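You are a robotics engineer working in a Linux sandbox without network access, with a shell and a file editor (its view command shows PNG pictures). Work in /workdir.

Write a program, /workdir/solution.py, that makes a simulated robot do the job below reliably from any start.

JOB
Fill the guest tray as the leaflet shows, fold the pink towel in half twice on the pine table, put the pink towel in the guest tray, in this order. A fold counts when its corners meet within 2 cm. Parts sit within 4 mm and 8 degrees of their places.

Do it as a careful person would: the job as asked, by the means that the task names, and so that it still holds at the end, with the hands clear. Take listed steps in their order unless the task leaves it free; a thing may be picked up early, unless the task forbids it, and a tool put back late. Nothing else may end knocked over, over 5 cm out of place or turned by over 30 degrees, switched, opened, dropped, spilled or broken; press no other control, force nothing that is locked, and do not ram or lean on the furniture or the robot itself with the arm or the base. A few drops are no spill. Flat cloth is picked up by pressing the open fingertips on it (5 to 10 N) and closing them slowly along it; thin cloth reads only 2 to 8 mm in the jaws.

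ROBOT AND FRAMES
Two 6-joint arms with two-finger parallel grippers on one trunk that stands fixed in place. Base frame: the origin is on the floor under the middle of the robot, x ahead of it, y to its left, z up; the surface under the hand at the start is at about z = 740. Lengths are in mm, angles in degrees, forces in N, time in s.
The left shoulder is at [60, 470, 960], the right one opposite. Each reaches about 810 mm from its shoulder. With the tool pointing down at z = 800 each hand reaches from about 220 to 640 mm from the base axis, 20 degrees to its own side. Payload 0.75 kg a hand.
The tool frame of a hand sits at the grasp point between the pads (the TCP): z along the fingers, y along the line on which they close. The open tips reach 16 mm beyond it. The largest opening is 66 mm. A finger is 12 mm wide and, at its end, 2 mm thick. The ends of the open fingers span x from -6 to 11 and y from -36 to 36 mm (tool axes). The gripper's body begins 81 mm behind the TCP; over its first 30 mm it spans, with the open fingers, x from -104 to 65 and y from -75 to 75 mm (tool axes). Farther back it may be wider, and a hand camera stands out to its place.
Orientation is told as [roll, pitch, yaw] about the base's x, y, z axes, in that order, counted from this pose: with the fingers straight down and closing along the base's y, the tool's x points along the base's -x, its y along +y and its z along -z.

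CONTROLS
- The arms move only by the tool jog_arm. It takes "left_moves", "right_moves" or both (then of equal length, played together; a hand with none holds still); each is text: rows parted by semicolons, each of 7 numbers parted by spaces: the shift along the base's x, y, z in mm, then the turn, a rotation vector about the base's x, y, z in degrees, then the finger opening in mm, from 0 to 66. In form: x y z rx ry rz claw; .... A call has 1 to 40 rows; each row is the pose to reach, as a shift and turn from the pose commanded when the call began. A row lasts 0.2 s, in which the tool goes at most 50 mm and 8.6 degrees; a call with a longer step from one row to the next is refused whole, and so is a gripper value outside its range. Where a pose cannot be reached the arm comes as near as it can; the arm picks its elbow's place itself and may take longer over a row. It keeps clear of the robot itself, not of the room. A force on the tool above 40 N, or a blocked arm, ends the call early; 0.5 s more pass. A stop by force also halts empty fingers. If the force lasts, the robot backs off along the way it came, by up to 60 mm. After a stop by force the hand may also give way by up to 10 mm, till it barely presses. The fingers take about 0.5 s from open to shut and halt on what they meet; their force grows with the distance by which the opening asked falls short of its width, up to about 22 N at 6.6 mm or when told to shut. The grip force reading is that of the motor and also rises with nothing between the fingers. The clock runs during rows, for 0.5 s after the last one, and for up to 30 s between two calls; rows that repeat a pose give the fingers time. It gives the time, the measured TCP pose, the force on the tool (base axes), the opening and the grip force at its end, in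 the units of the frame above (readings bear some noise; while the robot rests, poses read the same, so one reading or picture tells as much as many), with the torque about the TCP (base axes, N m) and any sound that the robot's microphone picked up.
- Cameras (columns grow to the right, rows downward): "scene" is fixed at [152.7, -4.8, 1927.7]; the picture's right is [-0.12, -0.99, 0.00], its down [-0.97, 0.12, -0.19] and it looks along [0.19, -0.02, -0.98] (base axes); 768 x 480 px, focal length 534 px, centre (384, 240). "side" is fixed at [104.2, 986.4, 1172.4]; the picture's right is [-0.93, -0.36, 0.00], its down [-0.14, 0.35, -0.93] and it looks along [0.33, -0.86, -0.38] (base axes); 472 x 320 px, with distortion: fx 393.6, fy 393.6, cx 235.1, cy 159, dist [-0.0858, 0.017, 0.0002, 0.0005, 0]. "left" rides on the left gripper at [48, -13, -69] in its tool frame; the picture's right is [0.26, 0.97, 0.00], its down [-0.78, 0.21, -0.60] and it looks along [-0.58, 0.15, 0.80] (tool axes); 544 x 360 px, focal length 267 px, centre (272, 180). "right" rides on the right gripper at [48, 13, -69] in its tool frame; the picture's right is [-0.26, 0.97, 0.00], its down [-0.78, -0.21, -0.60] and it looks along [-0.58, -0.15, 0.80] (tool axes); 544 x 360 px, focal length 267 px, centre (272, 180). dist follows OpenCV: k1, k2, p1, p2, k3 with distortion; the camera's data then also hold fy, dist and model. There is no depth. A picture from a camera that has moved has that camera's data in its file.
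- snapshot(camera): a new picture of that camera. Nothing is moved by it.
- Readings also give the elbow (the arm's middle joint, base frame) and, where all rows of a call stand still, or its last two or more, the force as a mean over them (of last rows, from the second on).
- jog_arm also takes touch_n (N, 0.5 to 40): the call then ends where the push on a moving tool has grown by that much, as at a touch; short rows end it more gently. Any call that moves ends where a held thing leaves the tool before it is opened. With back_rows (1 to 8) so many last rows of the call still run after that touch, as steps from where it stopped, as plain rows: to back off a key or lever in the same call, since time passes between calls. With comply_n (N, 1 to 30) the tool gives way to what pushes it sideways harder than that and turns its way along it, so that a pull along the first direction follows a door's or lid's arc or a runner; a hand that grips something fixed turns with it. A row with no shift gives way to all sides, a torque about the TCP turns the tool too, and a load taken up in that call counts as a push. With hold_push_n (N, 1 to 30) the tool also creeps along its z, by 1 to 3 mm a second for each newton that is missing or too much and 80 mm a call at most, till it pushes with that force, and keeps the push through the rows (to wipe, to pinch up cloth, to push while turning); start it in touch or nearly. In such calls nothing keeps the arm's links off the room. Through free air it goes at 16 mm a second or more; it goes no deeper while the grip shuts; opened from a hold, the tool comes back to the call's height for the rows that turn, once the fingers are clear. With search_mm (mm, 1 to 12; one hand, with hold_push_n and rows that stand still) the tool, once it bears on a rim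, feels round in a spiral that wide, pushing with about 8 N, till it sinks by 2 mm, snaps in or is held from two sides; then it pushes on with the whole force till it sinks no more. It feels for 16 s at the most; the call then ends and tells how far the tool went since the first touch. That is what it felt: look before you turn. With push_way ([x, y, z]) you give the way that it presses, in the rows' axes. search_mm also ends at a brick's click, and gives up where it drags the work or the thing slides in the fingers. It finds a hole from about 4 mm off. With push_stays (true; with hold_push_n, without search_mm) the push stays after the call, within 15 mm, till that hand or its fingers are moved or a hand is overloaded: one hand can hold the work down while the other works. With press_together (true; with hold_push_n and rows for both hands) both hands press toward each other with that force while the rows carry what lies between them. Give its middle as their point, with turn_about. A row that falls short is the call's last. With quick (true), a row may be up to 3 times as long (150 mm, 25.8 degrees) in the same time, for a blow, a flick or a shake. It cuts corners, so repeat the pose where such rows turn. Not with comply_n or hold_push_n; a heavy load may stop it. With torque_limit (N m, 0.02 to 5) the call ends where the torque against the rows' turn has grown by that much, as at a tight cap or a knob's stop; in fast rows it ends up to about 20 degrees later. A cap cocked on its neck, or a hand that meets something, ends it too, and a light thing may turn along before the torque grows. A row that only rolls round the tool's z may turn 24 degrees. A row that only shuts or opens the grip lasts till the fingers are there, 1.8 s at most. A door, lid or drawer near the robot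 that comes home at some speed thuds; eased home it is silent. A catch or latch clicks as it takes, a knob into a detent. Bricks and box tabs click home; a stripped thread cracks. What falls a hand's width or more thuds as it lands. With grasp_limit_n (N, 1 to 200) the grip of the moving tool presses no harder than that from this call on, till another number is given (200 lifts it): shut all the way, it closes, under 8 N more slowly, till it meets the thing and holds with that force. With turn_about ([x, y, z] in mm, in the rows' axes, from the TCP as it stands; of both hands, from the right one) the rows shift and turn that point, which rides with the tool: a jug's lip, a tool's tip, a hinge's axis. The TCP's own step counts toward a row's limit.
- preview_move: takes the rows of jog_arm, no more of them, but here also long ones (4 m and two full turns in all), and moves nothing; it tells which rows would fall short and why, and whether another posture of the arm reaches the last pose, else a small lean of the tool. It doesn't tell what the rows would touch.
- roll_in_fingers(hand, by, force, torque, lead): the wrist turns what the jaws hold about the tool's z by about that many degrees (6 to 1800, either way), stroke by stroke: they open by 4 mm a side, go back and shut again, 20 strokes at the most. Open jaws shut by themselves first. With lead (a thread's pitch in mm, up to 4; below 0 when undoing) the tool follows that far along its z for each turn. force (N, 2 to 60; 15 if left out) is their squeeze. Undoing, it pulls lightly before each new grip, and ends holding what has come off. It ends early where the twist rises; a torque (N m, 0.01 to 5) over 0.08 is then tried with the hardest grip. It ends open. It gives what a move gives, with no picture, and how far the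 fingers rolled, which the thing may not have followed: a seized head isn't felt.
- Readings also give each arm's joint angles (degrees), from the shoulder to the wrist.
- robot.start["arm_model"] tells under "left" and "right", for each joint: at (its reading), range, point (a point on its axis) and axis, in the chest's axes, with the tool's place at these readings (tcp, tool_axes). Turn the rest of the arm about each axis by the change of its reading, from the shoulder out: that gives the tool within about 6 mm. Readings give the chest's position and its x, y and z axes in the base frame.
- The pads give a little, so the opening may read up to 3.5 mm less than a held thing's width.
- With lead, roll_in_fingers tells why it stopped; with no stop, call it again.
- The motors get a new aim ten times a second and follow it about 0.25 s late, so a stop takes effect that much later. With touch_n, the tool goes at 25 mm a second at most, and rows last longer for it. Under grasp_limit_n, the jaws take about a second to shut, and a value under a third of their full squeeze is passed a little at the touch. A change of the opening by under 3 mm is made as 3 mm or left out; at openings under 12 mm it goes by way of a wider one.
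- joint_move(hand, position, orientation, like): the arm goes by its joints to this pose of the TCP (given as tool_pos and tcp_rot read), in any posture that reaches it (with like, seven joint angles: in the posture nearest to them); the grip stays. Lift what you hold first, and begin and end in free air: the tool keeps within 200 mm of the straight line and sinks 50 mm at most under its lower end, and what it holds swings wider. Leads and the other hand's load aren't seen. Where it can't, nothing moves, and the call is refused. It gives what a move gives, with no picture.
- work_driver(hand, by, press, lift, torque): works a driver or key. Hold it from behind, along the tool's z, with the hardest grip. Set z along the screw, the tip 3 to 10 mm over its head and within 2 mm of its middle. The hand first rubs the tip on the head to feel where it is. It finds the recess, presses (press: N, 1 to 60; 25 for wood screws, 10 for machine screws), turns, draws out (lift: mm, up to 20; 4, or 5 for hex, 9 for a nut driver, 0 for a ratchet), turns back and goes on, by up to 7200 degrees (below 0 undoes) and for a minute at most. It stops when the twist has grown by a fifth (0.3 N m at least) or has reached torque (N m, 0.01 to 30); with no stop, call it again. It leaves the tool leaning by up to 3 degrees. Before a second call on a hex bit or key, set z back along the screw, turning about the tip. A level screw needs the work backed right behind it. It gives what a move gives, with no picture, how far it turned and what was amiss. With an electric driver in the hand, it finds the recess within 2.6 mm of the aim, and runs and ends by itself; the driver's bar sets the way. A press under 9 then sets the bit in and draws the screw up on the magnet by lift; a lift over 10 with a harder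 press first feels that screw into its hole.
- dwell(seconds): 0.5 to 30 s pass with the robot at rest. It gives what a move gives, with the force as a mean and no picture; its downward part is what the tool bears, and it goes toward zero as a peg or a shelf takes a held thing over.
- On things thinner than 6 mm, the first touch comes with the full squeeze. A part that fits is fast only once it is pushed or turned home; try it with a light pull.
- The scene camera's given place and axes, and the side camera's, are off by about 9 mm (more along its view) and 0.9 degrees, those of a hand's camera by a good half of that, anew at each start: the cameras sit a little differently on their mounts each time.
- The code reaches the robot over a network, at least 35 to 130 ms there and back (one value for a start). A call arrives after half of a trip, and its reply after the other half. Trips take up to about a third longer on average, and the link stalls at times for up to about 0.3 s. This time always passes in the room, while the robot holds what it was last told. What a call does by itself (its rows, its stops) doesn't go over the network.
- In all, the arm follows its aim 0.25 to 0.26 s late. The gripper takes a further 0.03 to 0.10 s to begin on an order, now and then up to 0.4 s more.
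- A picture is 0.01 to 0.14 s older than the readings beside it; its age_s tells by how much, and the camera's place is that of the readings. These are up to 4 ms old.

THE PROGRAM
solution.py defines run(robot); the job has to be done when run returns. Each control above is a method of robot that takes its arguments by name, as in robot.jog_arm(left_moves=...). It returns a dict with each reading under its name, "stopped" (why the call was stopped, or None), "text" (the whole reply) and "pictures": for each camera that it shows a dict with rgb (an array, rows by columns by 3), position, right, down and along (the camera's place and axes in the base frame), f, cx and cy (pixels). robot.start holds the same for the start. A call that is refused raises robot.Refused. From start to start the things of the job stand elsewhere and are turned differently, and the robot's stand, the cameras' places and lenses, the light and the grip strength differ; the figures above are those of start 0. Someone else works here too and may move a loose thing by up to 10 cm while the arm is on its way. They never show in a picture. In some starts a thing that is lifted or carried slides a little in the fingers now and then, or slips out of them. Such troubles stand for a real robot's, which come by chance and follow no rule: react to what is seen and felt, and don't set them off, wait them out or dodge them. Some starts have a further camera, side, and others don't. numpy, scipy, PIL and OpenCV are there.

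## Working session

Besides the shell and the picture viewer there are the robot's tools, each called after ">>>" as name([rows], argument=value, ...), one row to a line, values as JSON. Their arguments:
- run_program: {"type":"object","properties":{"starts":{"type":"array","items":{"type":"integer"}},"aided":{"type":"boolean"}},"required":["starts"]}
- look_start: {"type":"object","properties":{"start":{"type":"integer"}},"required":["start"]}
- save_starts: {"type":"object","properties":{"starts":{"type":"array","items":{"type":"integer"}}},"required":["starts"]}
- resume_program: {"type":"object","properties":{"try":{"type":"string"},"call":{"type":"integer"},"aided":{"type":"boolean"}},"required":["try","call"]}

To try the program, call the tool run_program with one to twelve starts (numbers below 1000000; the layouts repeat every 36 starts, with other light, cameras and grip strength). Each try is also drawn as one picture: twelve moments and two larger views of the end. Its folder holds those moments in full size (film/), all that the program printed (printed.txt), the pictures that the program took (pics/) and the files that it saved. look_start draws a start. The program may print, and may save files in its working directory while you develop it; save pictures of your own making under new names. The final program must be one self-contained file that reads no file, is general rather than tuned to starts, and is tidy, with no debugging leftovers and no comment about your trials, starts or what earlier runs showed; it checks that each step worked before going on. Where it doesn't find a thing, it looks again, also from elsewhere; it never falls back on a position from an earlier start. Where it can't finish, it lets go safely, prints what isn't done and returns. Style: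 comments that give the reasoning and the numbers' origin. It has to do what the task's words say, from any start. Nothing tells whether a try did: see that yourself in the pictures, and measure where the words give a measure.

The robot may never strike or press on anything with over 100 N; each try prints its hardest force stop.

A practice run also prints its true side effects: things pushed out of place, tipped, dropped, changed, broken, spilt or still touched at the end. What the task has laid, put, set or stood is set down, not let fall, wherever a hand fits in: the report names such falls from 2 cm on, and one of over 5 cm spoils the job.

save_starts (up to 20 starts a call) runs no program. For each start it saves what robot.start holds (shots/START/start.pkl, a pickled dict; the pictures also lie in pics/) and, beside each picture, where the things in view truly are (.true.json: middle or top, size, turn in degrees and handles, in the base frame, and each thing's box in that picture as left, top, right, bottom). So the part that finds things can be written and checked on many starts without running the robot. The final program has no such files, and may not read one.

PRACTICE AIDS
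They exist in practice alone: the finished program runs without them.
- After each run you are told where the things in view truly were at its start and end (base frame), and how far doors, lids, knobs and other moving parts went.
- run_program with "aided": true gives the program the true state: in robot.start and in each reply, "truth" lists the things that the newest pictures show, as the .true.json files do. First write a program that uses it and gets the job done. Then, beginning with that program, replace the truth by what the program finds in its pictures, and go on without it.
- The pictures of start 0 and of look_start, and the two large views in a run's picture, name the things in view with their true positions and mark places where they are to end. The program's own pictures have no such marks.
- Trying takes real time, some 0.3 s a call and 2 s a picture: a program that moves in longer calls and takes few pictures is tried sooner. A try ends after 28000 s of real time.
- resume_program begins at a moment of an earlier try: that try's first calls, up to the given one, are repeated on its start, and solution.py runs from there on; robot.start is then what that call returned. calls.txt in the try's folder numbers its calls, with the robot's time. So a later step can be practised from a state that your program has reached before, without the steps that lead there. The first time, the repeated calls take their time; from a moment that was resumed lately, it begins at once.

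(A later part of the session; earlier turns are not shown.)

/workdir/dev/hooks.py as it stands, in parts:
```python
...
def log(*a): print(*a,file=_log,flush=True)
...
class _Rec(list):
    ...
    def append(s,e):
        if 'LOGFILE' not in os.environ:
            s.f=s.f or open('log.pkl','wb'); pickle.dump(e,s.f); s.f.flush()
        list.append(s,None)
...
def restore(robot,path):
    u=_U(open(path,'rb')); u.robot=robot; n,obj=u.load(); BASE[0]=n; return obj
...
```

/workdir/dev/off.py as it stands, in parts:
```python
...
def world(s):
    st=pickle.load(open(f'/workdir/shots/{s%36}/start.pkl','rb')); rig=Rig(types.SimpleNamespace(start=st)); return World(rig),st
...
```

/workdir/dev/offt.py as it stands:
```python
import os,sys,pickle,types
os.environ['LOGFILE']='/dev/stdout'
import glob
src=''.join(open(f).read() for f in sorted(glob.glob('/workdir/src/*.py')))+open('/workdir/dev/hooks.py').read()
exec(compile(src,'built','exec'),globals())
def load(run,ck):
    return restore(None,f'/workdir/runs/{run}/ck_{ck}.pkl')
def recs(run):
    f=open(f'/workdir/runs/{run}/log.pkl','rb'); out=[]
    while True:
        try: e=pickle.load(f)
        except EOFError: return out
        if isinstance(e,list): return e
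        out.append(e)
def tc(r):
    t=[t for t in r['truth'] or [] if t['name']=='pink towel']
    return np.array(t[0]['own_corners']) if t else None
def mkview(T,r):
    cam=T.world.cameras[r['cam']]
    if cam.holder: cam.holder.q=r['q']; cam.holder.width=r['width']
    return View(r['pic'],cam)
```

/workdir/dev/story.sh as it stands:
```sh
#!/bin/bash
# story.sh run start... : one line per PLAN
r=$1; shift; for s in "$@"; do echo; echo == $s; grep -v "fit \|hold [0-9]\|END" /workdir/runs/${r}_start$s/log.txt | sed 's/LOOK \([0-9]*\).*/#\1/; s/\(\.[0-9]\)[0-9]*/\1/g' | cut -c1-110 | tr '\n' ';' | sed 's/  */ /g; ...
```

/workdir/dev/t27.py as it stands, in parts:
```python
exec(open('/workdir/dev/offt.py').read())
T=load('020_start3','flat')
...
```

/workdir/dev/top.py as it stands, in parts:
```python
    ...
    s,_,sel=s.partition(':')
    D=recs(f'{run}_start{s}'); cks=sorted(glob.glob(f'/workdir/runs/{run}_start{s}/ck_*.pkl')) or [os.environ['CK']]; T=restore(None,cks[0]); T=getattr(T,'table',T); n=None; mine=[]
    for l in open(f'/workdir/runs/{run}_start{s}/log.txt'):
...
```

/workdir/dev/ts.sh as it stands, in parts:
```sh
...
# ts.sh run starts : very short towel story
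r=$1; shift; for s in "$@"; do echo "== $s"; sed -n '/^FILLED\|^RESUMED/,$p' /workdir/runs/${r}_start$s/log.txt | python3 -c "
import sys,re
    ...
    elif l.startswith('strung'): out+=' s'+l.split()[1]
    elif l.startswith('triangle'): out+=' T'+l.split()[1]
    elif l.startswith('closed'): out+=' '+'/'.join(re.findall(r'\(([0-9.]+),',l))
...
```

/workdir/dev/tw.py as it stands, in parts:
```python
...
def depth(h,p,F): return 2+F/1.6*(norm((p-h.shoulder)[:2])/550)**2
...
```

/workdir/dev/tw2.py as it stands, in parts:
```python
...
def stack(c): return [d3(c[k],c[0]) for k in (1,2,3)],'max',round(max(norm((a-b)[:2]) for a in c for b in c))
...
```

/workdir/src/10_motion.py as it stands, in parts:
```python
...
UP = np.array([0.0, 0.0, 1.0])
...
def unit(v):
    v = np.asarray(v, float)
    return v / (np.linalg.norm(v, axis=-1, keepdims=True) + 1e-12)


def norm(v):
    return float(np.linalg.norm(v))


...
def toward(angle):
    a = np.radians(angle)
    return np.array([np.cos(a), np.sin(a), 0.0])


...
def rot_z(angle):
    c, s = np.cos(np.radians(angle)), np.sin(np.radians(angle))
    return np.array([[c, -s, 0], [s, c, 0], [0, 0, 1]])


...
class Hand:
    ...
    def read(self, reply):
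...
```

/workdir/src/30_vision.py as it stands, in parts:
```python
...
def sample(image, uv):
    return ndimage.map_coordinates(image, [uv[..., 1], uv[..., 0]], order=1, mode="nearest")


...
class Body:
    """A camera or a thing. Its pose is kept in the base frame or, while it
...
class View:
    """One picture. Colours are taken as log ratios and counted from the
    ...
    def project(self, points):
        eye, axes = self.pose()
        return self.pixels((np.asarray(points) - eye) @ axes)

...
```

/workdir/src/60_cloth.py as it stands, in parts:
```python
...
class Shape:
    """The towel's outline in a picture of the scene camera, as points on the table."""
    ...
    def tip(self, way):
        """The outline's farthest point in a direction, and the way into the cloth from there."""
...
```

View /workdir/view/a.png

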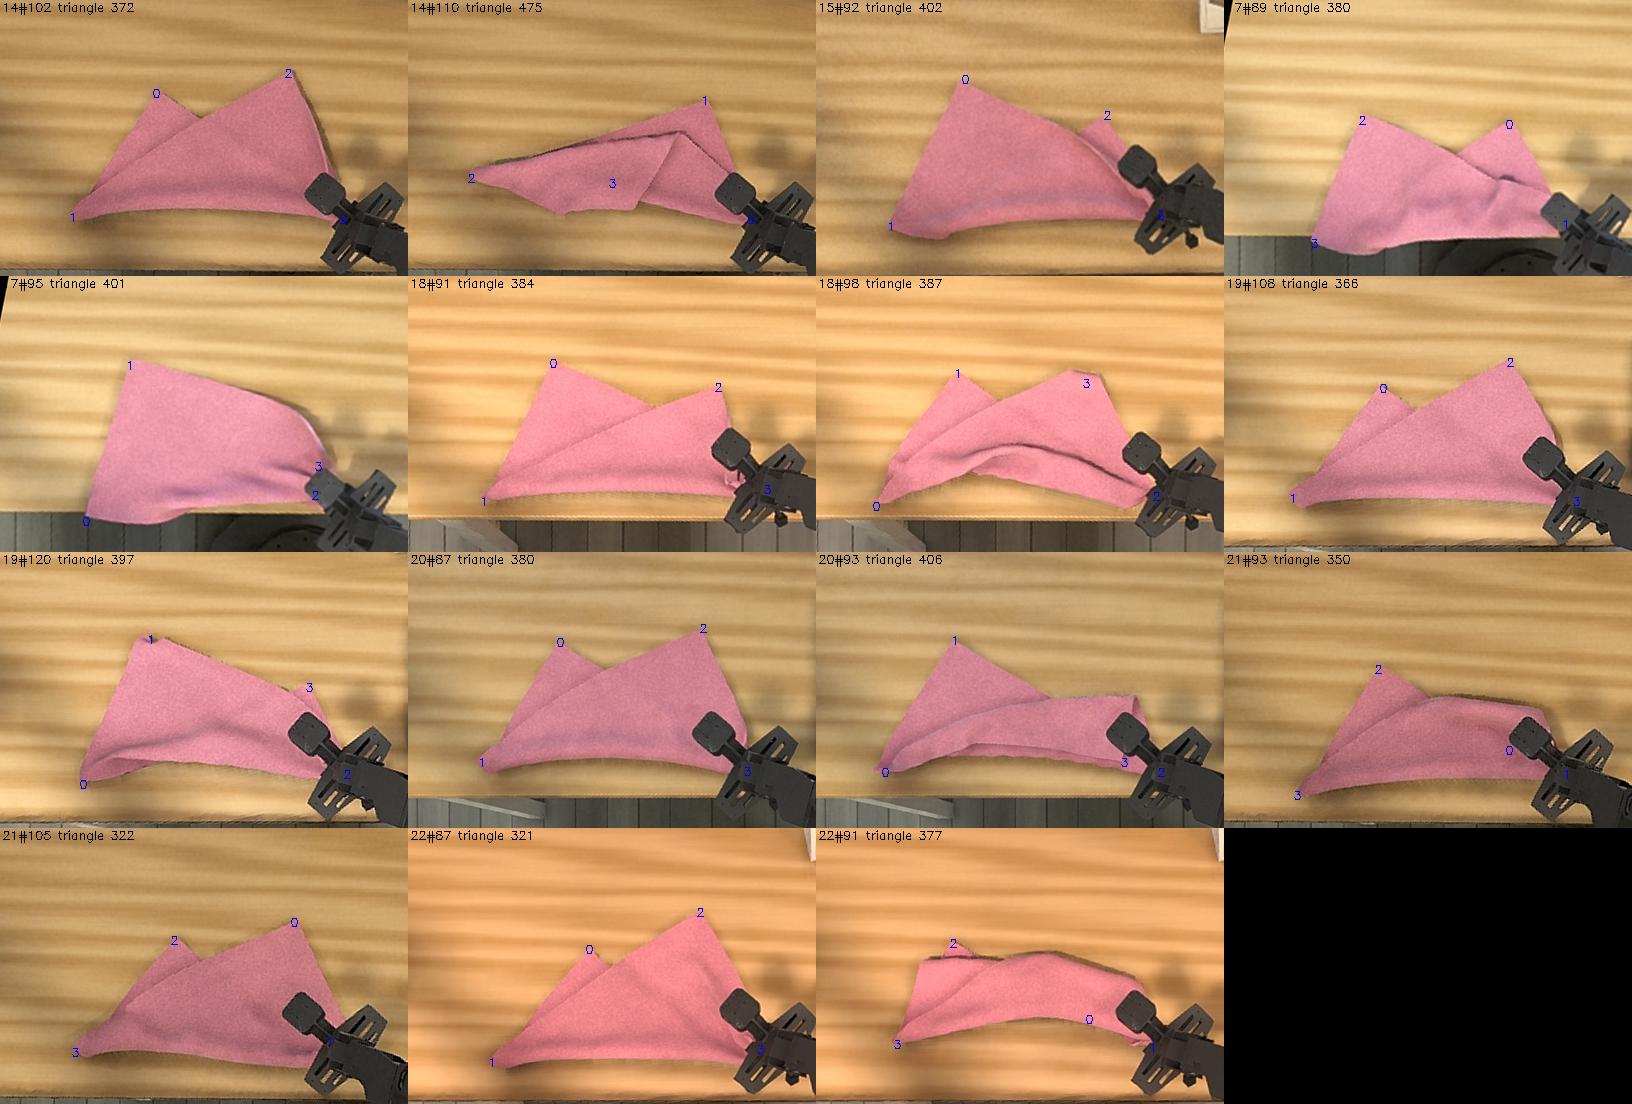

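```bash
cd /workdir; cat > dev/t28.py <<'EOF'
# collect triangle pictures into one small pickle
exec(open('/workdir/dev/offt.py').read())
out=[]
for run in sorted(glob.glob('/workdir/runs/029_*')+glob.glob('/workdir/runs/030_*')):
    r=os.path.basename(run); cks=sorted(glob.glob(run+'/ck_*.pkl'))
    if not cks: continue
    D=recs(r); T=restore(None,cks[0]); T=getattr(T,'table',T)
    for l in open(run+'/log.txt'):
        if l.startswith(('LOOK','FILM')) and D[int(l.split()[1])]['cam']=='scene': n=int(l.split()[1])
        if l.startswith('triangle'):
            cam=T.world.cameras['scene']
            out.append(dict(name=r[4:].replace('start','')+'#%d'%n,pic=D[n]['pic'],local=cam.local,wood=cam.wood,truth=tc(D[n])))
    del D
pickle.dump(out,open('/workdir/view/tri.pkl','wb')); print(len(out))
EOF
python3 dev/t28.py | tail -1
cat > dev/t29.py <<'EOF'
exec(open('/workdir/dev/offt.py').read())
TR=pickle.load(open('/workdir/view/tri.pkl','rb'))
def seam(view,start,way,length=70):
    shade=np.log(view.planes[1])
    best=(0,0)
    for turn in range(-20,21,2):
        d=rot_z(turn)@way; n=np.cross(UP,d)
        along=np.arange(16,length+16,2.0); across=np.arange(-12,12.1,1)
        uv=view.project(start+along[:,None,None]*d+across[:,None]*n+9*UP)
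        p=np.median(sample(shade,uv),axis=0)
        r=np.abs(p[4:-4]-(p[:-8]+p[8:])/2)
        best=max(best,(r.max(),turn))
    return best
ims=[];S=.35
gx,gy=np.meshgrid(np.arange(620,220,-1/S),np.arange(540,-40,-1/S),indexing='ij'); G=np.stack([gx,gy,gx*0+743],-1)
for t in TR:
    cam=Body('scene',t['local']); cam.wood=t['wood']; v=View(t['pic'],cam); sh=Shape(v)
    B,D=sh.tip(toward(35))[0],sh.tip(toward(-35))[0]
    uv=v.project(G).astype(np.float32); im=cv2.remap(t['pic']['rgb'][...,::-1].copy(),uv[...,0],uv[...,1],cv2.INTER_CUBIC)
    px=lambda p:(int((540-p[1])*S),int((620-p[0])*S))
    txt='one'
    if norm(B-D)>100:
        o=sh.outline; i,j=sorted(np.linalg.norm(o-p,axis=1).argmin() for p in (B,D))
        arc=o[i:j] if j-i<len(o)/2 else np.vstack([o[j:],o[:i]])
        n=np.cross(UP,unit(B-D)); depth=(arc-D)@n; N=arc[depth.argmax()]
        if depth.max()>10:
            sb,sd=seam(v,N,unit(N-B)),seam(v,N,unit(N-D)); txt='%s %.0f %.0f'%('B' if sb>sd else 'D',sb[0]*1000,sd[0]*1000)
            cv2.circle(im,px(N),2,(255,0,0),-1)
    for p in (B,D): cv2.circle(im,px(p),2,(0,160,0),-1)
    cv2.putText(im,t['name']+' '+txt,(2,11),0,.4,(0,0,0)); ims.append(im)
ims=ims[int(sys.argv[1]):int(sys.argv[2])]
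cols=8; h,w=ims[0].shape[:2]; M=np.zeros(((len(ims)+cols-1)//cols*h,cols*w,3),np.uint8)
for k,i in enumerate(ims): M[k//cols*h:k//cols*h+h,k%cols*w:k%cols*w+w]=i
cv2.imwrite('/workdir/view/a.png',M)
EOF
python3 dev/t29.py 0 64
```

```text
(no output)
```

View /workdir/view/a.png

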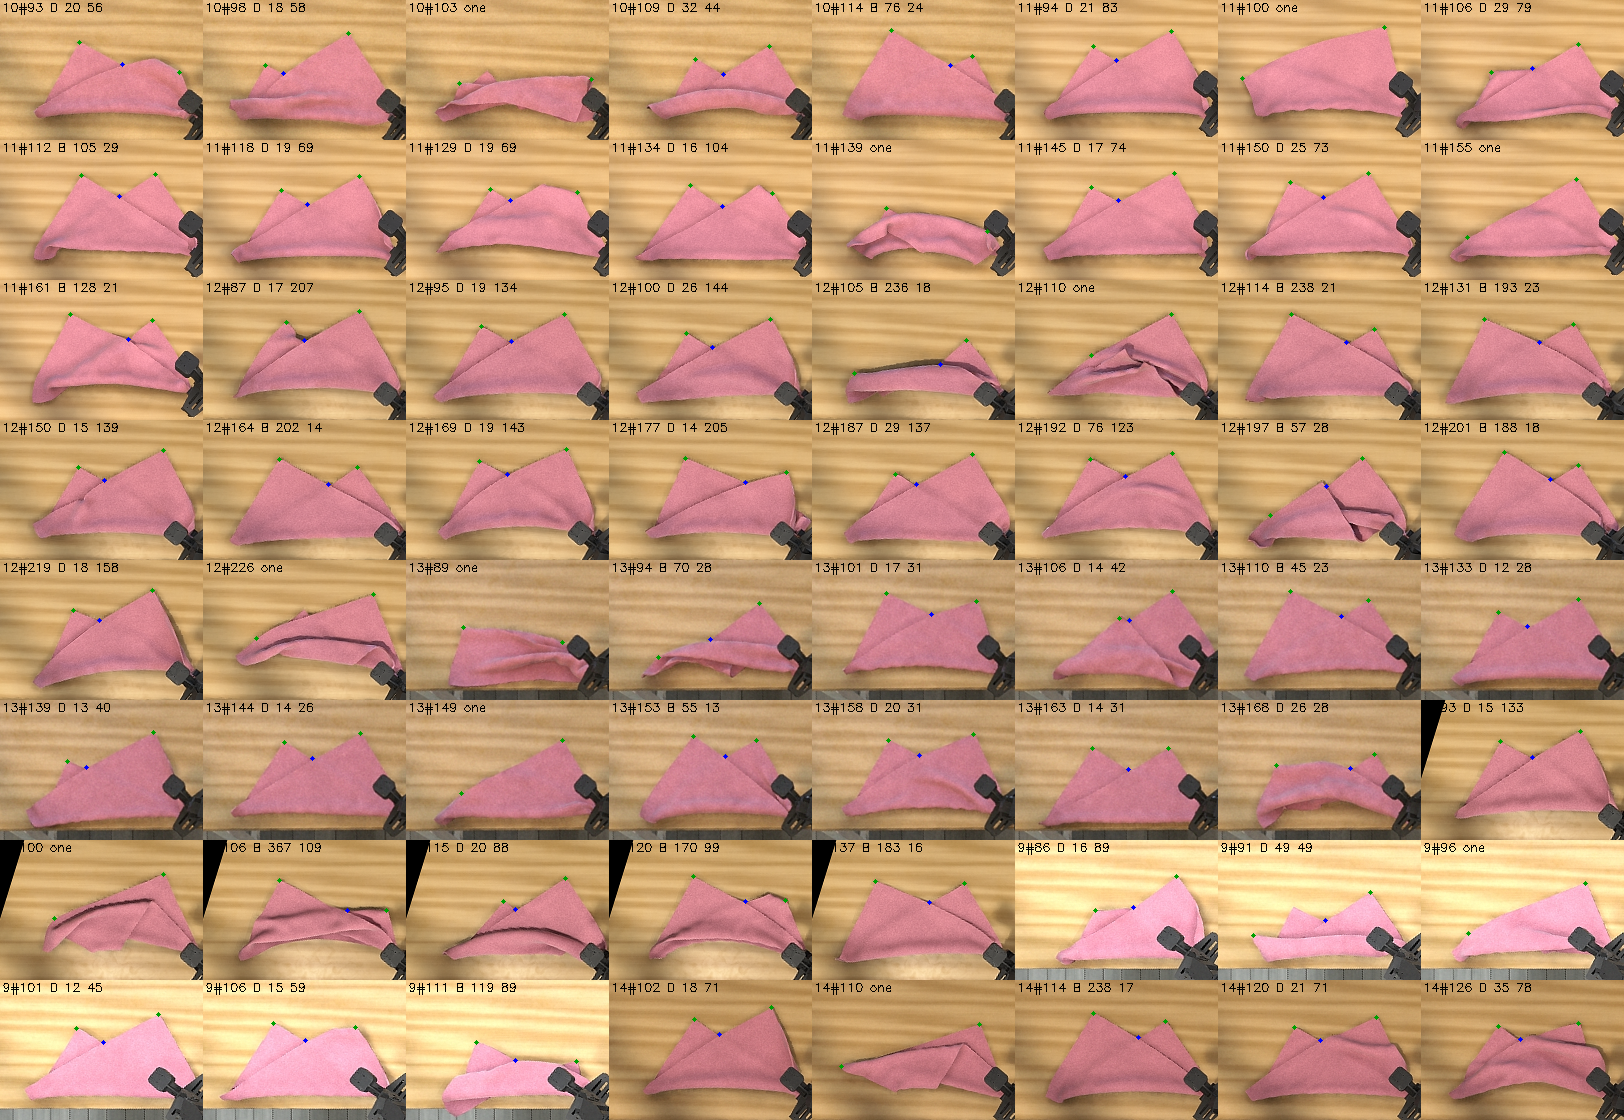

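```bash
cd /workdir; cat dev/exp14.py; cat dev/ed.py; dev/story.sh 030 16 | cut -c1-260 | tail -22
```

```text
import random
RND=random.Random(os.getcwd())
def shed(self,axes):
    left,right=self.rig.hands; y=self.home[1]+20
    v=RND.choice('ABC'); log('variant',v)
    dy,zl,zr={'A':(150,480,130),'B':(70,520,150),'C':(130,510,150)}[v]
    top={left: over([400, y + dy, 0], axes[left], zl), right: over([380, y, 0], axes[right], zr)}
    self.haul({left: [over([420, y + 240, 0], axes[left], 270), top[left]], right: [over([340, y, 0], axes[right], 50), top[right]]})
    if v=='C':
        self.rig.play({h:[(p[0]+d,p[1]) for d in ([np.array([45.,0,-25])]*2+[np.array([-45.,0,0])]*2)*2+[np.zeros(3)]] for h,p in top.items()},False,quick=True)
    film(self.table,'side'); log('shed',np.int32(corners_()).tolist())
Folder.shed=shed
VAR={'A':(34,50,None,6),'B':(34,50,5,10),'C':(34,50,3.5,9),'D':(44,60,5,12),'E':(44,60,None,6),'F':(44,60,None,3),'G':(34,50,2,6),'H':(40,56,None,12)}
def near_truth():
    c=corners_(); o=np.argsort(c[:,0])[:2]; o=o[np.argsort(c[o,1])]
    return [(k,level(unit(c[k-1]-c[k])+unit(c[(k+1)%4]-c[k]))) for k in o]
def pinch_trials(F,n):
    rig=F.rig; names=list(VAR); RND.shuffle(names)
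    for name in (names*3)[:n]:
        depth,W,dz,last=VAR[name]; c=corners_(); N=dict(zip((rig.right,rig.left),near_truth())); S={}; A={}
        for h,(k,u) in N.items():
            e=at_height(c[k],740); a=F.plan(h,Stance(e+20*u,u,(6,),opening=W))[0]; A[h]=lambda l,a=a,u=u: rot_vec((l-6)*np.cross(u,UP))@a
            S[h]=(e,u,[(A[h](last),w) for w in np.linspace(W,0,7)] if dz is None else [(A[h](np.degrees(np.arcsin(dz/w))),w) for w in np.linspace(W,last,7)])
        try:
            F.pinch(S,depth); d0={h:(corners_()[k]-tips(h))@h.axes for h,(k,u) in N.items()}
            F.haul({h:[over(S[h][0]+u*(depth-4),A[h](20),70)] for h,(k,u) in N.items()},20); w={h:h.width for h in N}
            d1={h:(corners_()[k]-tips(h))@h.axes for h,(k,u) in N.items()}
            F.haul({h:[over(S[h][0]+u*(depth-12),A[h](20),z) for z in (22,12)] for h,(k,u) in N.items()},12); t={h:tips(h) for h in N}
            F.release({h:-u for h,(k,u) in N.items()}); c2=corners_()
            for h,(k,u) in N.items(): log('TRIAL',name,h.name,'z0',int(c[k][2]-740),'w',w[h],'in',np.int32(d0[h].round()).tolist(),np.int32(d1[h].round()).tolist(),'out',round((t[h]-c2[k])@u),round((c2[k]-t[h])@np.cross(UP,u)),round(c2[k][2]-740))
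        except Failed as e:
            log('TRIAL',name,'failed',e,[h.width for h in rig.hands]); F.centre=corners_().mean(0); F.recover()
@guarded
def run(robot):
    T=Table(robot); T.side='side' in robot.start['pictures']
    T.survey(); Filler(T).fill(); checkpoint('filled',T); log('FILLED',T.rig.time); F=Folder(T); t0=T.rig.time; tried=False
    for F.rounds in range(9):
        shape=Shape(T.overview()); F.centre=shape.outline.mean(0); corners=shape.corners(LAYER)
        show(T,'STEP folds %d area %.2f %s'%(0,shape.area/LENGTH/WIDTH,[c and round(c.gap) for c in corners]))
        try:
            if not tried and shape.area>.85*LENGTH*WIDTH and F.long_edge({0:corners[0],1:corners[3]}):
                tried=True; checkpoint('flat',F); pinch_trials(F,10); continue
            if T.rig.time>t0+420: break
            F.spread(shape)
        except Failed as e: log('FAILED',e); F.recover()
def sub(f,a,b,n=1):
    f='/workdir/src/'+f; s=open(f).read(); assert s.count(a)>=1,(f,a); open(f,'w').write(s.replace(a,b) if n==0 else s.replace(a,b,n))
def between(f,a,b,new):
    f='/workdir/src/'+f; s=open(f).read(); i=s.index(a); j=s.index(b,i) if b else len(s); open(f,'w').write(s[:i]+new+s[j:])

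== 16
#11;
PLAN soap dish left tilt 0 w 56 spot [308. -48. 740.] ;#17;
PLAN soap dish right tilt 8 w 56 spot None ;#22; above [ 0.5 -0.4 10.5]; first 7.2;#23; down [ 1.1 -0.6 -1. ] 0.0;#24; released [ 1. -0.4 -1.1];#25;
PLAN guest soap left tilt 0 w 40 spot [312. -44. 740.] ;#31;
PLAN guest soap right tilt 0 w 40 spot None ;#36; above [ 0.4 -0.2 18.7]; first 5.3;#37; down [-0. -0.7 9.9] 9.1;#38; released [-2. -2. 1.5];#39;
PLAN guest soap right tilt 0 w 40 spot None ;#44; above [-0.3 -0.5 18.6]; first 7.5;#45; down [ 0. -0.5 3.5] 3.5;#46; released [-2.5 -1.4 0.9];#47;
PLAN tumbler left tilt 0 w 56 spot [316. 36. 740.] ;#53;
PLAN tumbler right tilt 8 w 56 spot None ;#58; above [ 0.5 0.1 10.1]; first 6.9;#59; down [ 1. -0.5 1.6] 0.0;#60; released [-0.1 0.6 1.8];#61;
PLAN guest shampoo left tilt 0 w 30 spot [308. 32. 740.] ;#67;FAILED no way was found to take it to the tray;#68;FAILED no way was found to take it to the tray;#69;FAILED no way was found to take it to the tray;#70;FAILED no way was found to take it to the tra
```

```bash
cd /workdir; cat src/50_parts.py
```

```text
# --------------------------------------------------------------------------
# Filling the tray
# --------------------------------------------------------------------------

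# The leaflet's order. For each part: its width in the jaws, and the height at
# which the pads take it, so that the tips stay over the rim of its seat.
PARTS = {"soap dish": (56, 17.5), "guest soap": (40, 20), "tumbler": (56, 62),
         "guest shampoo": (30, 48), "guest lotion": (30, 48)}
OBLONG = ("soap dish", "guest soap")
PAD = np.array([2.5, 0.0, 10.0])         # the middle of the pads' ends, in tool axes
DISH_FLOOR, DISH_WALL = 4.0, 3.2
# Spreads, in tool axes, of a thing just gripped and of one that may have slid or swung.
GRIPPED, SLID = (1, 0.7, 0.7, 0.7, 1, 1.5), (6, 1, 8, 2, 12, 3)
NUDGED = (1.5, 1.5, 0, 0, 0, 0.5)        # in base axes, of a thing that may have been touched


class Grasp:
    """A way to take a thing: the tool's pose in the thing's frame."""

    def __init__(self, cost, point, axes, width, opening):
        self.cost, self.point, self.width, self.opening = cost, np.array(point, float), width, opening
        self.local = (self.point - axes @ PAD, axes)

    def tool(self, pose):
        return compose(pose, self.local)


class Filler:
    """Brings the parts to their seats. Only the right hand reaches the tray,
    so the left one sets a part down between the arms for it."""

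    def __init__(self, table):
        self.table, self.rig, self.world = table, table.rig, table.world
        self.gripped = 0.0                   # the opening at which the last thing was taken
        self.done = set()                    # the parts that have been seen in their seats

    def seat(self, thing):
        """The thing that this one sits in, its pose there, and the seat's depth."""
        if thing.name == "guest soap":
            dish = self.table.things["soap dish"]
            return dish, compose(dish.pose(), (DISH_FLOOR * UP, np.eye(3))), 20 - DISH_FLOOR
        tray = self.table.tray
        return tray, compose(tray.pose(), (np.array([*POCKETS[thing.name][0], POCKET_Z]), np.eye(3))), BOARD_Z - POCKET_Z

    def is_seated(self, thing):
        """Judged at its top, which is what the pictures show and which tells a lean too."""
        if thing.name == "guest soap" and self.table.things["soap dish"].local is None:
            return False
        p, axes = relative(self.seat(thing)[1], thing.pose())
        off = p + thing.solid[:, 2].max() * (axes[:, 2] - UP)
        askew = abs(wrap(heading(axes[:, 0]), 180)) if thing.name in OBLONG else 0
        lean = np.degrees(np.arccos(min(1, axes[2, 2])))
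        # A round thing has 1.5 mm of play in its pocket; on the rim, its top would be 8 mm off or more.
        # Once a part has passed, only a gross change counts, as the scene camera errs by 3 mm.
        slack = 2 if thing in self.done else 1
        return max(norm(off[:2]), abs(off[2])) < slack * (3.2 if thing.name in OBLONG else 5) and max(askew, lean) < slack * 6

    def grasps(self, thing, final):
        """The ways to take a thing. For the seat they must be neat; for a
        handover an oblong thing may be taken askew, and the dish by a wall."""
        width, height = PARTS[thing.name]
        turns, tilts = range(0, 360, 180 if thing.name in OBLONG else 15), range(-16, 25 if final else 49, 8)
        if thing.name == "guest soap" and norm(thing.place - self.seat(thing)[1][0]) < 15:
            height, tilts = 24.5, (0,)       # in the dish, only its top can be had
        if not thing.upright:
            # The jaws close level across it, and the tool leans one way to take it and the other way to stand it up.
            up = heading(thing.pose()[1][2])
            for side, tilt, along, out, opening in itertools.product((-1, 1), range(10, 81, 10), (0, 15), (0, 4), (OPEN, width + 12)):
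                axes = tool_axes(up + 90 + 90 * side, side * tilt)
                point = (height - along) * UP + out * thing.pose()[1][2]
                if not final:
                    yield Grasp(0.3 * abs(tilt - 45) + along + 3 * out + 0.3 * (OPEN - opening), point, axes, width, min(opening, OPEN))
            return
        ways = [(0, turn, [0, 0, height], width, min(OPEN, width + 26)) for turn in turns]
        if not final and thing.name == "guest soap" and len(tilts) > 1:
            ways = [(abs(askew), turn + askew, [0, 0, 14], width, OPEN) for turn in turns for askew in range(-30, 31, 10)]
        if not final and thing.name == "soap dish":
            for turn, askew, side in itertools.product(range(0, 360, 90), range(-30, 31, 15), (-1, 1)):
                wall = toward(turn + 90) * side * (np.array([42.5, 28, 0]) - DISH_WALL / 2)
                ways.append((40 + abs(askew), turn + askew, wall + 16 * UP, DISH_WALL, 28))
        for (cost, turn, point, width, opening), tilt in itertools.product(ways, tilts):
            yield Grasp(cost + 0.5 * abs(tilt - 3), point, tool_axes(turn, tilt), width, opening)

    def strain(self, hand, pose, opening, heights):
        """The cost of a tool pose: a twisted wrist, a stretched arm and things
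        close by all count. It is infinite where the pose cannot be had."""
        if not (hand.can_reach(*pose) and hand.can_reach(*raised(pose, 50))):
            return np.inf
        q, points = hand.joints(*pose), gripper_points(hand, opening)
        blocked = [self.table.clearance(points, pose, level) < 3 for level in heights]
        if blocked[0]:
            return np.inf
        return 0.08 * abs(q[5]) + 0.1 * abs(q[3]) + 1.5 * max(0, 55 - q[2]) + 15 * sum(blocked)

    def surroundings(self, thing, seated):
        """Height maps with wider and wider margins. At its seat the fingers
        go in beside the walls, for which the heights in PARTS allow."""
        without = [thing, self.table.tray, self.seat(thing)[0]] if seated else [thing]
        return [self.table.heights(without, margin) for margin in (4, 8, 16, 28)]

    def turns(self, thing, pose):
        """The poses that are as good as this one."""
        return [(pose[0], pose[1] @ rot_z(turn)) for turn in range(0, 360, 180 if thing.name in OBLONG else 15)]

    def transfer(self, hand, thing, start, here, targets, there, final):
        """The cheapest way for a hand to take a thing from the pose `start`
        to one of the (cost, pose) targets: its cost, the grasp and the target."""
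        best, onward = (np.inf, None, None), {}
        costs = [(grasp.cost + self.strain(hand, grasp.tool(start), grasp.opening, here), grasp)
                 for grasp in self.grasps(thing, final)]
        for cost, grasp in sorted(costs, key=lambda pair: pair[0]):
            if cost + min([np.inf] + [more for more, _ in targets]) >= best[0]:
                break
            # How a round thing is put down depends on the tool's lean alone.
            key = grasp if thing.name in OBLONG else round(grasp.local[1][2, 0], 2)
            if key not in onward:
                onward[key] = min(((more + self.strain(hand, grasp.tool(pose), grasp.width + 10, there), pose)
                                   for more, target in targets for pose in self.turns(thing, target)), key=lambda pair: pair[0])
            if cost + onward[key][0] < best[0]:
                best = (cost + onward[key][0], grasp, onward[key][1])
        return best

    def plan(self, thing):
        """The next move for this thing: the hand, what it takes, its grasp, and
        where it sets that down, which is None for the seat."""
        left, right = self.rig.hands
        seat = self.seat(thing)[1]
        at_seat, around = self.surroundings(thing, True), self.surroundings(thing, False)
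        here = at_seat if norm(thing.place - seat[0]) < 15 and thing.upright else around
        cost, grasp, _ = self.transfer(right, thing, thing.pose(), here, [(0, seat)], at_seat, True)
        if cost < 90:
            return right, thing, grasp, None
        plans = [(cost, right, grasp, None)]
        spots = [(place, rot_z(right.bearing(place) + turn)) for place in self.free_spots(thing, (left, right), 45)
                 for turn in ((-40, 0, 40) if thing.name in OBLONG else (0,))]
        spots = [(self.transfer(right, thing, spot, around, [(20, seat)], at_seat, True)[0], spot) for spot in spots]
        plans += [(cost, hand, grasp, spot) for hand in (left, right)
                  for cost, grasp, spot in [self.transfer(hand, thing, thing.pose(), here, spots, around, False)]]
        cost, hand, grasp, spot = min(plans, key=lambda plan: plan[0])
        if cost < np.inf:
            return hand, thing, grasp, spot
        # Another part is in the way: the nearest one is moved to where there is room.
        loose = [other for other in map(self.table.things.get, PARTS)
                 if other is not thing and other.local is not None and not self.is_seated(other)]
        for other in sorted(loose, key=lambda other: norm(other.place - thing.place)):
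            around = self.surroundings(other, False)
            for hand in (left, right):
                spots = [(0, (place, rot_z(other.yaw))) for place in self.free_spots(other, (hand,), 110, 0.1)]
                cost, grasp, spot = self.transfer(hand, other, other.pose(), around, spots, around, False)
                if cost < np.inf and norm(other.place - thing.place) < 220:
                    return hand, other, grasp, spot
        raise Failed("no way was found to take it to the tray")

    def free_spots(self, thing, hands, wanted, nearby=0.0):
        """Some places on the bare table that these hands reach, if possible with
        so much room. `nearby` is the cost of each millimetre from the thing."""
        table = self.table
        room = CELL * ndimage.distance_transform_edt(table.top & (table.heights([thing], 0) == TABLE_Z))
        room -= np.linalg.norm(thing.solid[:, :2], axis=1).max()
        cost = np.where(room < 8, np.inf, 2 * np.maximum(wanted - room, 0))
        cost += nearby * np.linalg.norm(GROUND - thing.place, axis=-1)
        for hand in hands:
            # The upright tool reaches 570 mm, a leaning one 690.
            away = np.linalg.norm(GROUND[..., :2] - hand.shoulder[:2], axis=-1)
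            cost += np.where((away > 690) | (away < 260), np.inf, np.maximum(away - 530, 0))
        spots = []
        while len(spots) < 5 and cost.min() < np.inf:
            spots.append(GROUND[np.unravel_index(cost.argmin(), cost.shape)])
            cost[np.linalg.norm(GROUND - spots[-1], axis=-1) < 40] = np.inf
        return spots

    def glance(self, hand, thing=None):
        """Look with this hand and fit all that stands about, but for `thing`."""
        view = self.world.look(hand.name)
        fitted = [other for other in self.table.things.values()
                  if other is not thing and other.local is not None and not other.holder
                  and self.world.fit(view, other, least=0.12 if other is self.table.tray else 0.35)]
        return view, fitted

    def pick(self, hand, thing, grasp):
        """Close in on the thing, looking twice on the way, and lift it."""
        rig, world = self.rig, self.world
        planned = thing.pose()
        pose = grasp.tool(planned)
        over = thing.corners()[:, 2].max() - (pose[0] + pose[1] @ PAD)[2] + 16
        self.table.travel({hand: (pose[0] + (over + 10) * UP - 45 * pose[1][:, 2], pose[1], grasp.opening)})
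        for height in (over, 0):
            view, _ = self.glance(hand, thing)
            if not self.table.follow(view, thing, thing.place):
                raise Failed("the %s is not where it was" % thing.name)
            if norm(thing.place - planned[0]) > 25 or thing.pose()[1][:, 2] @ planned[1][:, 2] < 0.9:
                raise Failed("the %s has been moved" % thing.name)
            if self.is_seated(thing):
                self.done.add(thing)
                raise Failed("the %s looks seated from close by, but not from afar" % thing.name)
            pose = grasp.tool(thing.pose())
            if height == 0:
                rig.settle(hand, raised(pose, over), max(1.5, (grasp.opening - grasp.width) / 5))
            rig.move({hand: [raised(pose, height)]}, 18)
        rig.settle(hand, pose, 1.5, 2)
        rig.expect({hand: pose})
        # Gently up to the thing, then with the full force.
        rig.play({hand: [(*hand.pose(), opening) for opening in (*np.linspace(hand.opening, grasp.width - 2, 4)[1:], 0)]}, False)
        thing.handled = True
        if not max(1.5, grasp.width - 4.5) < hand.width < 1.3 * grasp.width + 3:
            world.loosen([thing], NUDGED)
            raise Failed("the fingers missed the %s" % thing.name)
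        # The jaws have centred it between them and, unless they stay wide, squared it to them.
        p, axes = relative(hand.pose(), thing.pose())
        taken = p + axes @ grasp.point
        if thing.name in OBLONG and hand.width < grasp.width + 1.5:
            axes = rot_vec(wrap(heading(axes.T @ [0, 1, 0]), 90) * axes[:, 2]) @ axes
        thing.local, thing.holder = (taken * [1, 0, 1] - axes @ grasp.point, axes), hand
        world.doubt(thing, GRIPPED)
        self.gripped = hand.width
        rig.move({hand: [raised(hand.pose(), 15 if thing.upright else 40)]}, 8)
        self.check_hold(world.look(hand.name), thing)

    def check_hold(self, view, thing):
        """Make sure that the thing is still held, and fit it; a slide is allowed
        for only if it does not fit as it was."""
        hand, world = thing.holder, self.world
        if self.rig.stopped or hand.width < max(1.5, self.gripped - 6):
            raise Failed("the %s has slipped" % thing.name)
        first, cov = thing.local, world.cov.copy()
        for spread in (None, SLID):
            if spread:
                world.doubt(thing, spread)
            if world.fit(view, thing, 0.7):
                log('   hold',hand.width,relative(first,thing.local)[0],turn_between(first[1],thing.local[1]))
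                return
        # Reflections can spoil part of the outline, and a wall grip hides most of it.
        world.cov = cov
        world.fit(view, thing, 0.4)
        log('   hold unseen',hand.width)

    def carrying(self, thing, target):
        """The tool pose that brings the held thing to the target pose."""
        return compose(target, inverse(thing.local))

    def carry(self, hand, thing, goal):
        """Travel with a load in stages of 45 mm, feeling the grip after each: a
        bottle that has slid down to its cap would drag the tray along."""
        last = hand.pose()
        for corner in self.table.route(hand, goal, 13, self.table.heights(margin=16)) + [goal]:
            stages = rows_needed(last, corner, 45, 40)
            for k in range(1, stages + 1):
                if norm(corner[0] - last[0]) + norm(turn_between(last[1], corner[1])) > 2:
                    self.rig.move({hand: [blend(last, corner, k / stages)]}, 24)
                if self.rig.stopped or hand.width < max(1.5, self.gripped - 6):
                    raise Failed("the %s has slipped" % thing.name)
            last = corner
        self.rig.expect({hand: goal})

    def let_go(self, hand, thing, opening, fall=0.0):
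        """Open where the thing stands, rise clear of it, and see it stand."""
        thing.local, thing.holder, held = (thing.place - fall * UP, rot_z(thing.yaw)), None, hand.width
        for _ in range(4):
            self.rig.grip({hand: min(OPEN, held + opening)}, relax=not fall)
            if hand.width > held + 2.5:
                break
            # The tips have wedged in the seat and would lift it: try 3 mm higher.
            self.rig.grip({hand: 0})
            self.rig.move({hand: [raised(hand.pose(), 3)]})
        rise = thing.corners()[:, 2].max() - hand.place[2] + TIP
        self.rig.move({hand: [raised(hand.pose(), max(rise, 0) + 25)]}, 12)
        z, spread = self.world.footing(thing.place)
        if z == TABLE_Z:
            thing.local = (at_height(thing.place, z), thing.local[1])
        self.world.doubt(thing, np.minimum(spread, (4, 4, 2, 2, 2, 4)))
        self.table.follow(self.glance(hand, thing)[0], thing, thing.place)

    def set_down(self, hand, thing, spot):
        self.carry(hand, thing, raised(self.carrying(thing, spot), 15))
        self.check_hold(self.glance(hand)[0], thing)
        self.rig.move({hand: [raised(self.carrying(thing, spot), height) for height in (6, -3)]}, 6, free=False)
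        self.let_go(hand, thing, 24)

    def insert(self, hand, thing):
        """Steer the thing over its seat by the hand's camera, which shows both, and lower it in."""
        rig, world, tray = self.rig, self.world, self.table.tray
        _, seat, depth = self.seat(thing)
        heights = self.surroundings(thing, True)
        turn = np.argmin([self.strain(hand, self.carrying(thing, pose), hand.width + 10, heights) for pose in self.turns(thing, seat)])
        inside = [tray] + [other for other in map(self.table.things.get, PARTS) if other.local is not None and self.is_seated(other)]

        def over(height, aside=0):
            p, axes = self.turns(thing, self.seat(thing)[1])[turn]
            return self.carrying(thing, (p + aside + height * UP, axes))

        def look():
            view, fitted = self.glance(hand)
            self.check_hold(view, thing)
            return fitted

        self.carry(hand, thing, over(max(depth + 14, 32)))
        if not set(inside) & set(look()):
            view = world.look("scene")
            if not any(world.fit(view, other) for other in inside):
                raise Failed("the tray is not where it was")
        for aside in [np.zeros(3)] * 3 + [1.6 * toward(angle) for angle in (180, 0, 60, 240, 120, 300)]:
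            if not hand.can_reach(*over(0)) and norm(turn_between(over(0)[1], hand.axes)) > 4:
                break    # it has swung in the jaws
            rig.approach(hand, over(depth + 3, aside))
            look()
            if rig.settle(hand, over(depth + 3, aside), 0.9) > 1.6:
                continue
            log('   above',relative(self.seat(thing)[1],thing.pose())[0])
            # Fingers that open below the seat's rim wedge in it, so the thing may have to fall a few millimetres.
            tips = -(thing.local[1].T @ (thing.local[0] - TIP * UP))[2]
            fall = max(0.0, depth + (5.5 if thing.name == "guest soap" else 2) - tips)
            # A first short way in tells whether it stands on the rim, before much force builds up.
            height = hand.place[2]
            rig.move({hand: [over(depth - 4, aside)]}, 2.5, free=False)
            log('   first',height-hand.place[2])
            if height - hand.place[2] > 4.2:
                rig.move({hand: [over(fall if fall > 2 else fall - 2.5, aside)]}, 3, free=fall > 2)
            world.loosen(inside, NUDGED)
            for other in inside[1:]:
                world.loosen([other], 0.2 * np.array(NUDGED))
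            look()
            log('   down',relative(self.seat(thing)[1],thing.pose())[0],fall)
            off = thing.place - self.seat(thing)[1][0]
            if norm(off[:2]) < 3 and off[2] < fall + (2.3 if thing.name == "soap dish" else 3.3):
                self.let_go(hand, thing, 5 if thing.name == "guest soap" else 7, fall)
                log('   released',relative(self.seat(thing)[1],thing.pose())[0])
                return
        raise Failed("the %s does not go into its seat" % thing.name)

    def put_aside(self, hand, thing):
        """Stand a held thing on the bare table, right below it if there is room."""
        if hand.width < self.gripped - 6:
            # Only a bottle's cap is that much narrower; its middle is 72 mm up.
            p, axes = thing.local
            thing.local = (p + axes[:, 2] * (axes[:, 2] @ (PAD - p) - 72), axes)
            self.gripped = hand.width
        heights = self.surroundings(thing, False)
        places = [at_height(thing.place, TABLE_Z)] + self.free_spots(thing, (hand,), 30, 0.5)
        spots = [(self.strain(hand, self.carrying(thing, pose), hand.width + 24, heights) + 0.5 * norm(place - thing.place), pose)
                 for place in places for pose in self.turns(thing, (place, rot_z(thing.yaw)))
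                 if self.table.clearance(thing.solid, raised(pose, 1), heights[1]) > 0 and self.table.top[cells(place)]]
        self.set_down(hand, thing, min(spots, key=lambda spot: spot[0])[1])

    def recover(self):
        """After a mishap: put down what is still held, and open."""
        for thing in self.table.things.values():
            hand = thing.holder
            if hand and hand.width > 1.5 and not self.rig.stopped:
                try:
                    self.put_aside(hand, thing)
                except (Failed, ValueError) as failure:
                    log('FAILED aside',failure)
            if thing.holder:
                z, spread = self.world.footing(thing.place)
                if hand.width > 1.5 and thing.upright and not self.rig.stopped:
                    self.rig.move({hand: [raised(hand.pose(), z - thing.place[2])]}, 6, free=False)
                thing.local, thing.holder = (at_height(thing.place, z), rot_z(thing.yaw)), None
                self.world.doubt(thing, spread)
        for hand in self.rig.hands:
            if hand.opening == 0:
                self.rig.grip({hand: min(OPEN, hand.width + 12)})

    def bring(self, thing):
        """Move a thing one step nearer to its seat."""
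        if thing.local is None:
            raise Failed("it is not to be seen")
        hand, taken, grasp, spot = self.plan(thing)
        log('PLAN',taken.name,hand.name,'tilt %.0f'%np.degrees(np.arccos(-grasp.local[1][2,2])),'w',grasp.width,'spot',spot and spot[0],'' if taken.upright else 'LYING')
        self.pick(hand, taken, grasp)
        if spot:
            self.set_down(hand, taken, spot)
        else:
            self.insert(hand, thing)

    def fill(self):
        """Work on the first part that is not in its seat, until all are."""
        parts, trouble, tries = list(map(self.table.things.get, PARTS)), "it keeps being moved", []
        while True:
            view = self.table.overview()
            seen = [thing for thing in self.table.things.values() if self.table.follow(view, thing)]
            loose = [thing for thing in parts if thing.local is None or not self.is_seated(thing)
                     or thing not in seen and thing not in self.done]
            self.done = set(parts) - set(loose)
            if not loose:
                return
            tries.append(loose[0])
            if tries.count(loose[0]) > 12:
                raise Failed("the %s is not in its place: %s" % (loose[0].name, trouble))
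            try:
                self.bring(loose[0])
            except Failed as failure:
                trouble = str(failure)
                log('FAILED',trouble)
                self.recover()
```

```bash
cd /workdir; awk '/LOOK 61 /,/LOOK 69 /' runs/030_start16/log.txt | cut -c1-170; python3 dev/pics.py 030 16 i 64-68; cat dev/pics.py
```

```text
LOOK 61 scene t=285.7 call 229
   fit guest tray True 94/115/226 chi 0.2 sd 0.24 err [ 5.6 -2.2  0. ] yaw 0.5 tilt 0.1/0
   fit soap dish False 13/13/33 chi 0.4 sd 0.08 
   fit guest soap True 43/48/48 chi 1.8 sd 0.27 err [ 6.  -2.3  0.8] yaw 0.6 tilt 5.3/0
   fit tumbler True 28/28/28 chi 3.5 sd 0.30 err [ 6.7 -1.   1.5] tilt 0.6/0
   fit guest shampoo True 19/19/19 chi 0.2 sd 0.26 err [-2.1 -0.9 -0.8] tilt 0.2/0
   fit guest lotion True 19/19/19 chi 1.0 sd 0.34 err [-2.1  1.7 -0.2] tilt 0.1/0
PLAN guest shampoo left tilt 0 w 30 spot [308.  32. 740.] 
LOOK 62 left t=290.6 call 231
   fit guest shampoo True 81/81/81 chi 0.4 sd 0.34 err [-2.1 -0.9 -0.8] tilt 0.2/0
LOOK 63 left t=292.4 call 233
   fit guest shampoo True 93/94/94 chi 0.4 sd 0.47 err [-2.1 -0.9 -0.8] tilt 0.2/0
LOOK 64 left t=296.9 call 237
   fit guest shampoo True 54/54/102 chi 0.6 sd 0.38 err [-3.2 -1.7  0.2] tilt 0.8/0
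   hold 28.6 [0.2 0.1 0. ] [-0.2  0.5 -0.1]
LOOK 65 left t=312.2 call 250
   fit guest shampoo False 7/55/102 chi 16.2 sd 0.85 
   fit guest shampoo True 56/56/102 chi 0.4 sd 0.39 err [-1.5 -4.2  2.5] tilt 1.5/0
   hold 28.2 [-0.8  0.1 -4.6] [-0.   1.3  0.2]
LOOK 66 left t=316.8 call 254
   fit guest tray True 54/54/120 chi 5.7 sd 0.15 err [ 5.1 -2.1  0. ] yaw 0.4 tilt 0.1/0
   fit guest shampoo True 93/93/93 chi 0.6 sd 0.41 err [ 0.7 -3.  -0.5] tilt 0.1/0
LOOK 67 scene t=320.8 call 256
   fit guest tray True 91/113/226 chi 0.2 sd 0.25 err [ 5.1 -2.4  0. ] yaw 0.4 tilt 0.1/0
   fit soap dish True 24/24/33 chi 1.1 sd 0.09 err [ 5.4 -3.2 -1.1] yaw 0.2 tilt 0.5/0
   fit guest soap True 43/48/48 chi 0.6 sd 0.26 err [ 5.5 -2.5  1. ] yaw 0.7 tilt 5.2/0
   fit tumbler True 28/28/28 chi 0.4 sd 0.28 err [ 6.8 -1.2  1.5] tilt 0.6/0
   fit guest shampoo True 15/22/22 chi 2.0 sd 0.26 err [-28.8  24.5 -25.1] tilt 90.0/0
   fit guest lotion True 20/20/20 chi 0.9 sd 0.37 err [-2.1  1.4 -0.2] tilt 0.1/0
FAILED no way was found to take it to the tray
LOOK 68 scene t=320.8 call 257
   fit guest tray True 92/116/226 chi 0.1 sd 0.24 err [ 5.1 -2.4  0. ] yaw 0.4 tilt 0.1/0
   fit soap dish True 24/24/33 chi 0.8 sd 0.09 err [ 5.2 -3.2 -1. ] yaw 0.2 tilt 0.5/0
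   fit guest soap True 43/48/48 chi 0.4 sd 0.27 err [ 5.5 -2.5  1. ] yaw 0.7 tilt 5.1/0
   fit tumbler True 28/28/28 chi 0.2 sd 0.30 err [ 6.9 -1.2  1.5] tilt 0.7/0
   fit guest shampoo True 14/21/21 chi 1.7 sd 0.26 err [-28.8  24.6 -25.1] tilt 90.0/0
   fit guest lotion True 20/20/20 chi 1.0 sd 0.39 err [-2.1  1.4 -0.2] tilt 0.2/0
FAILED no way was found to take it to the tray
LOOK 69 scene t=320.8 call 258
# pics.py run start i j k... -> view/a.png (LOOK indices)
import os; os.system("rm -f /workdir/view/a.png")
import sys,pickle,cv2,numpy as np,glob
def recs(run):
    f=open(f'/workdir/runs/{run}/log.pkl','rb'); out=[]
    while True:
        try: e=pickle.load(f)
        except EOFError: return out
        if isinstance(e,list): return e
        out.append(e)
run,s=sys.argv[1:3]; D=recs(f'{run}_start{s}')
idx=[k for a in sys.argv[3:] for k in (range(int(a.split('-')[0]),int(a.split('-')[1])+1) if '-' in a else [int(a)])]
ims=[]
for k in idx:
    im=D[k]['pic']['rgb'][...,::-1].copy()
    if im.shape[1]!=544: im=cv2.resize(im,(544,340),interpolation=cv2.INTER_AREA)
    cv2.putText(im,'%d %s w%.1f'%(k,D[k]['cam'],D[k]['width'] or 0),(3,14),0,.5,(0,255,0)); ims.append(im)
cols=3 if len(ims)>4 else 2
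M=np.zeros(((len(ims)+cols-1)//cols*360,min(cols,len(ims))*544,3),np.uint8)
for k,i in enumerate(ims): M[k//cols*360:k//cols*360+i.shape[0],k%cols*544:k%cols*544+544]=i
cv2.imwrite('/workdir/view/a.png',M)Traceback (most recent call last):
  File "/workdir/dev/pics.py", line 12, in <module>
    idx=[k for a in sys.argv[3:] for k in (range(int(a.split('-')[0]),int(a.split('-')[1])+1) if '-' in a else [int(a)])]
                                                                                                                ~~~^^^
ValueError: invalid literal for int() with base 10: 'i'
```

View /workdir/view/a.png

```text
The path /workdir/view/a.png does not exist. Please provide a valid path.
```

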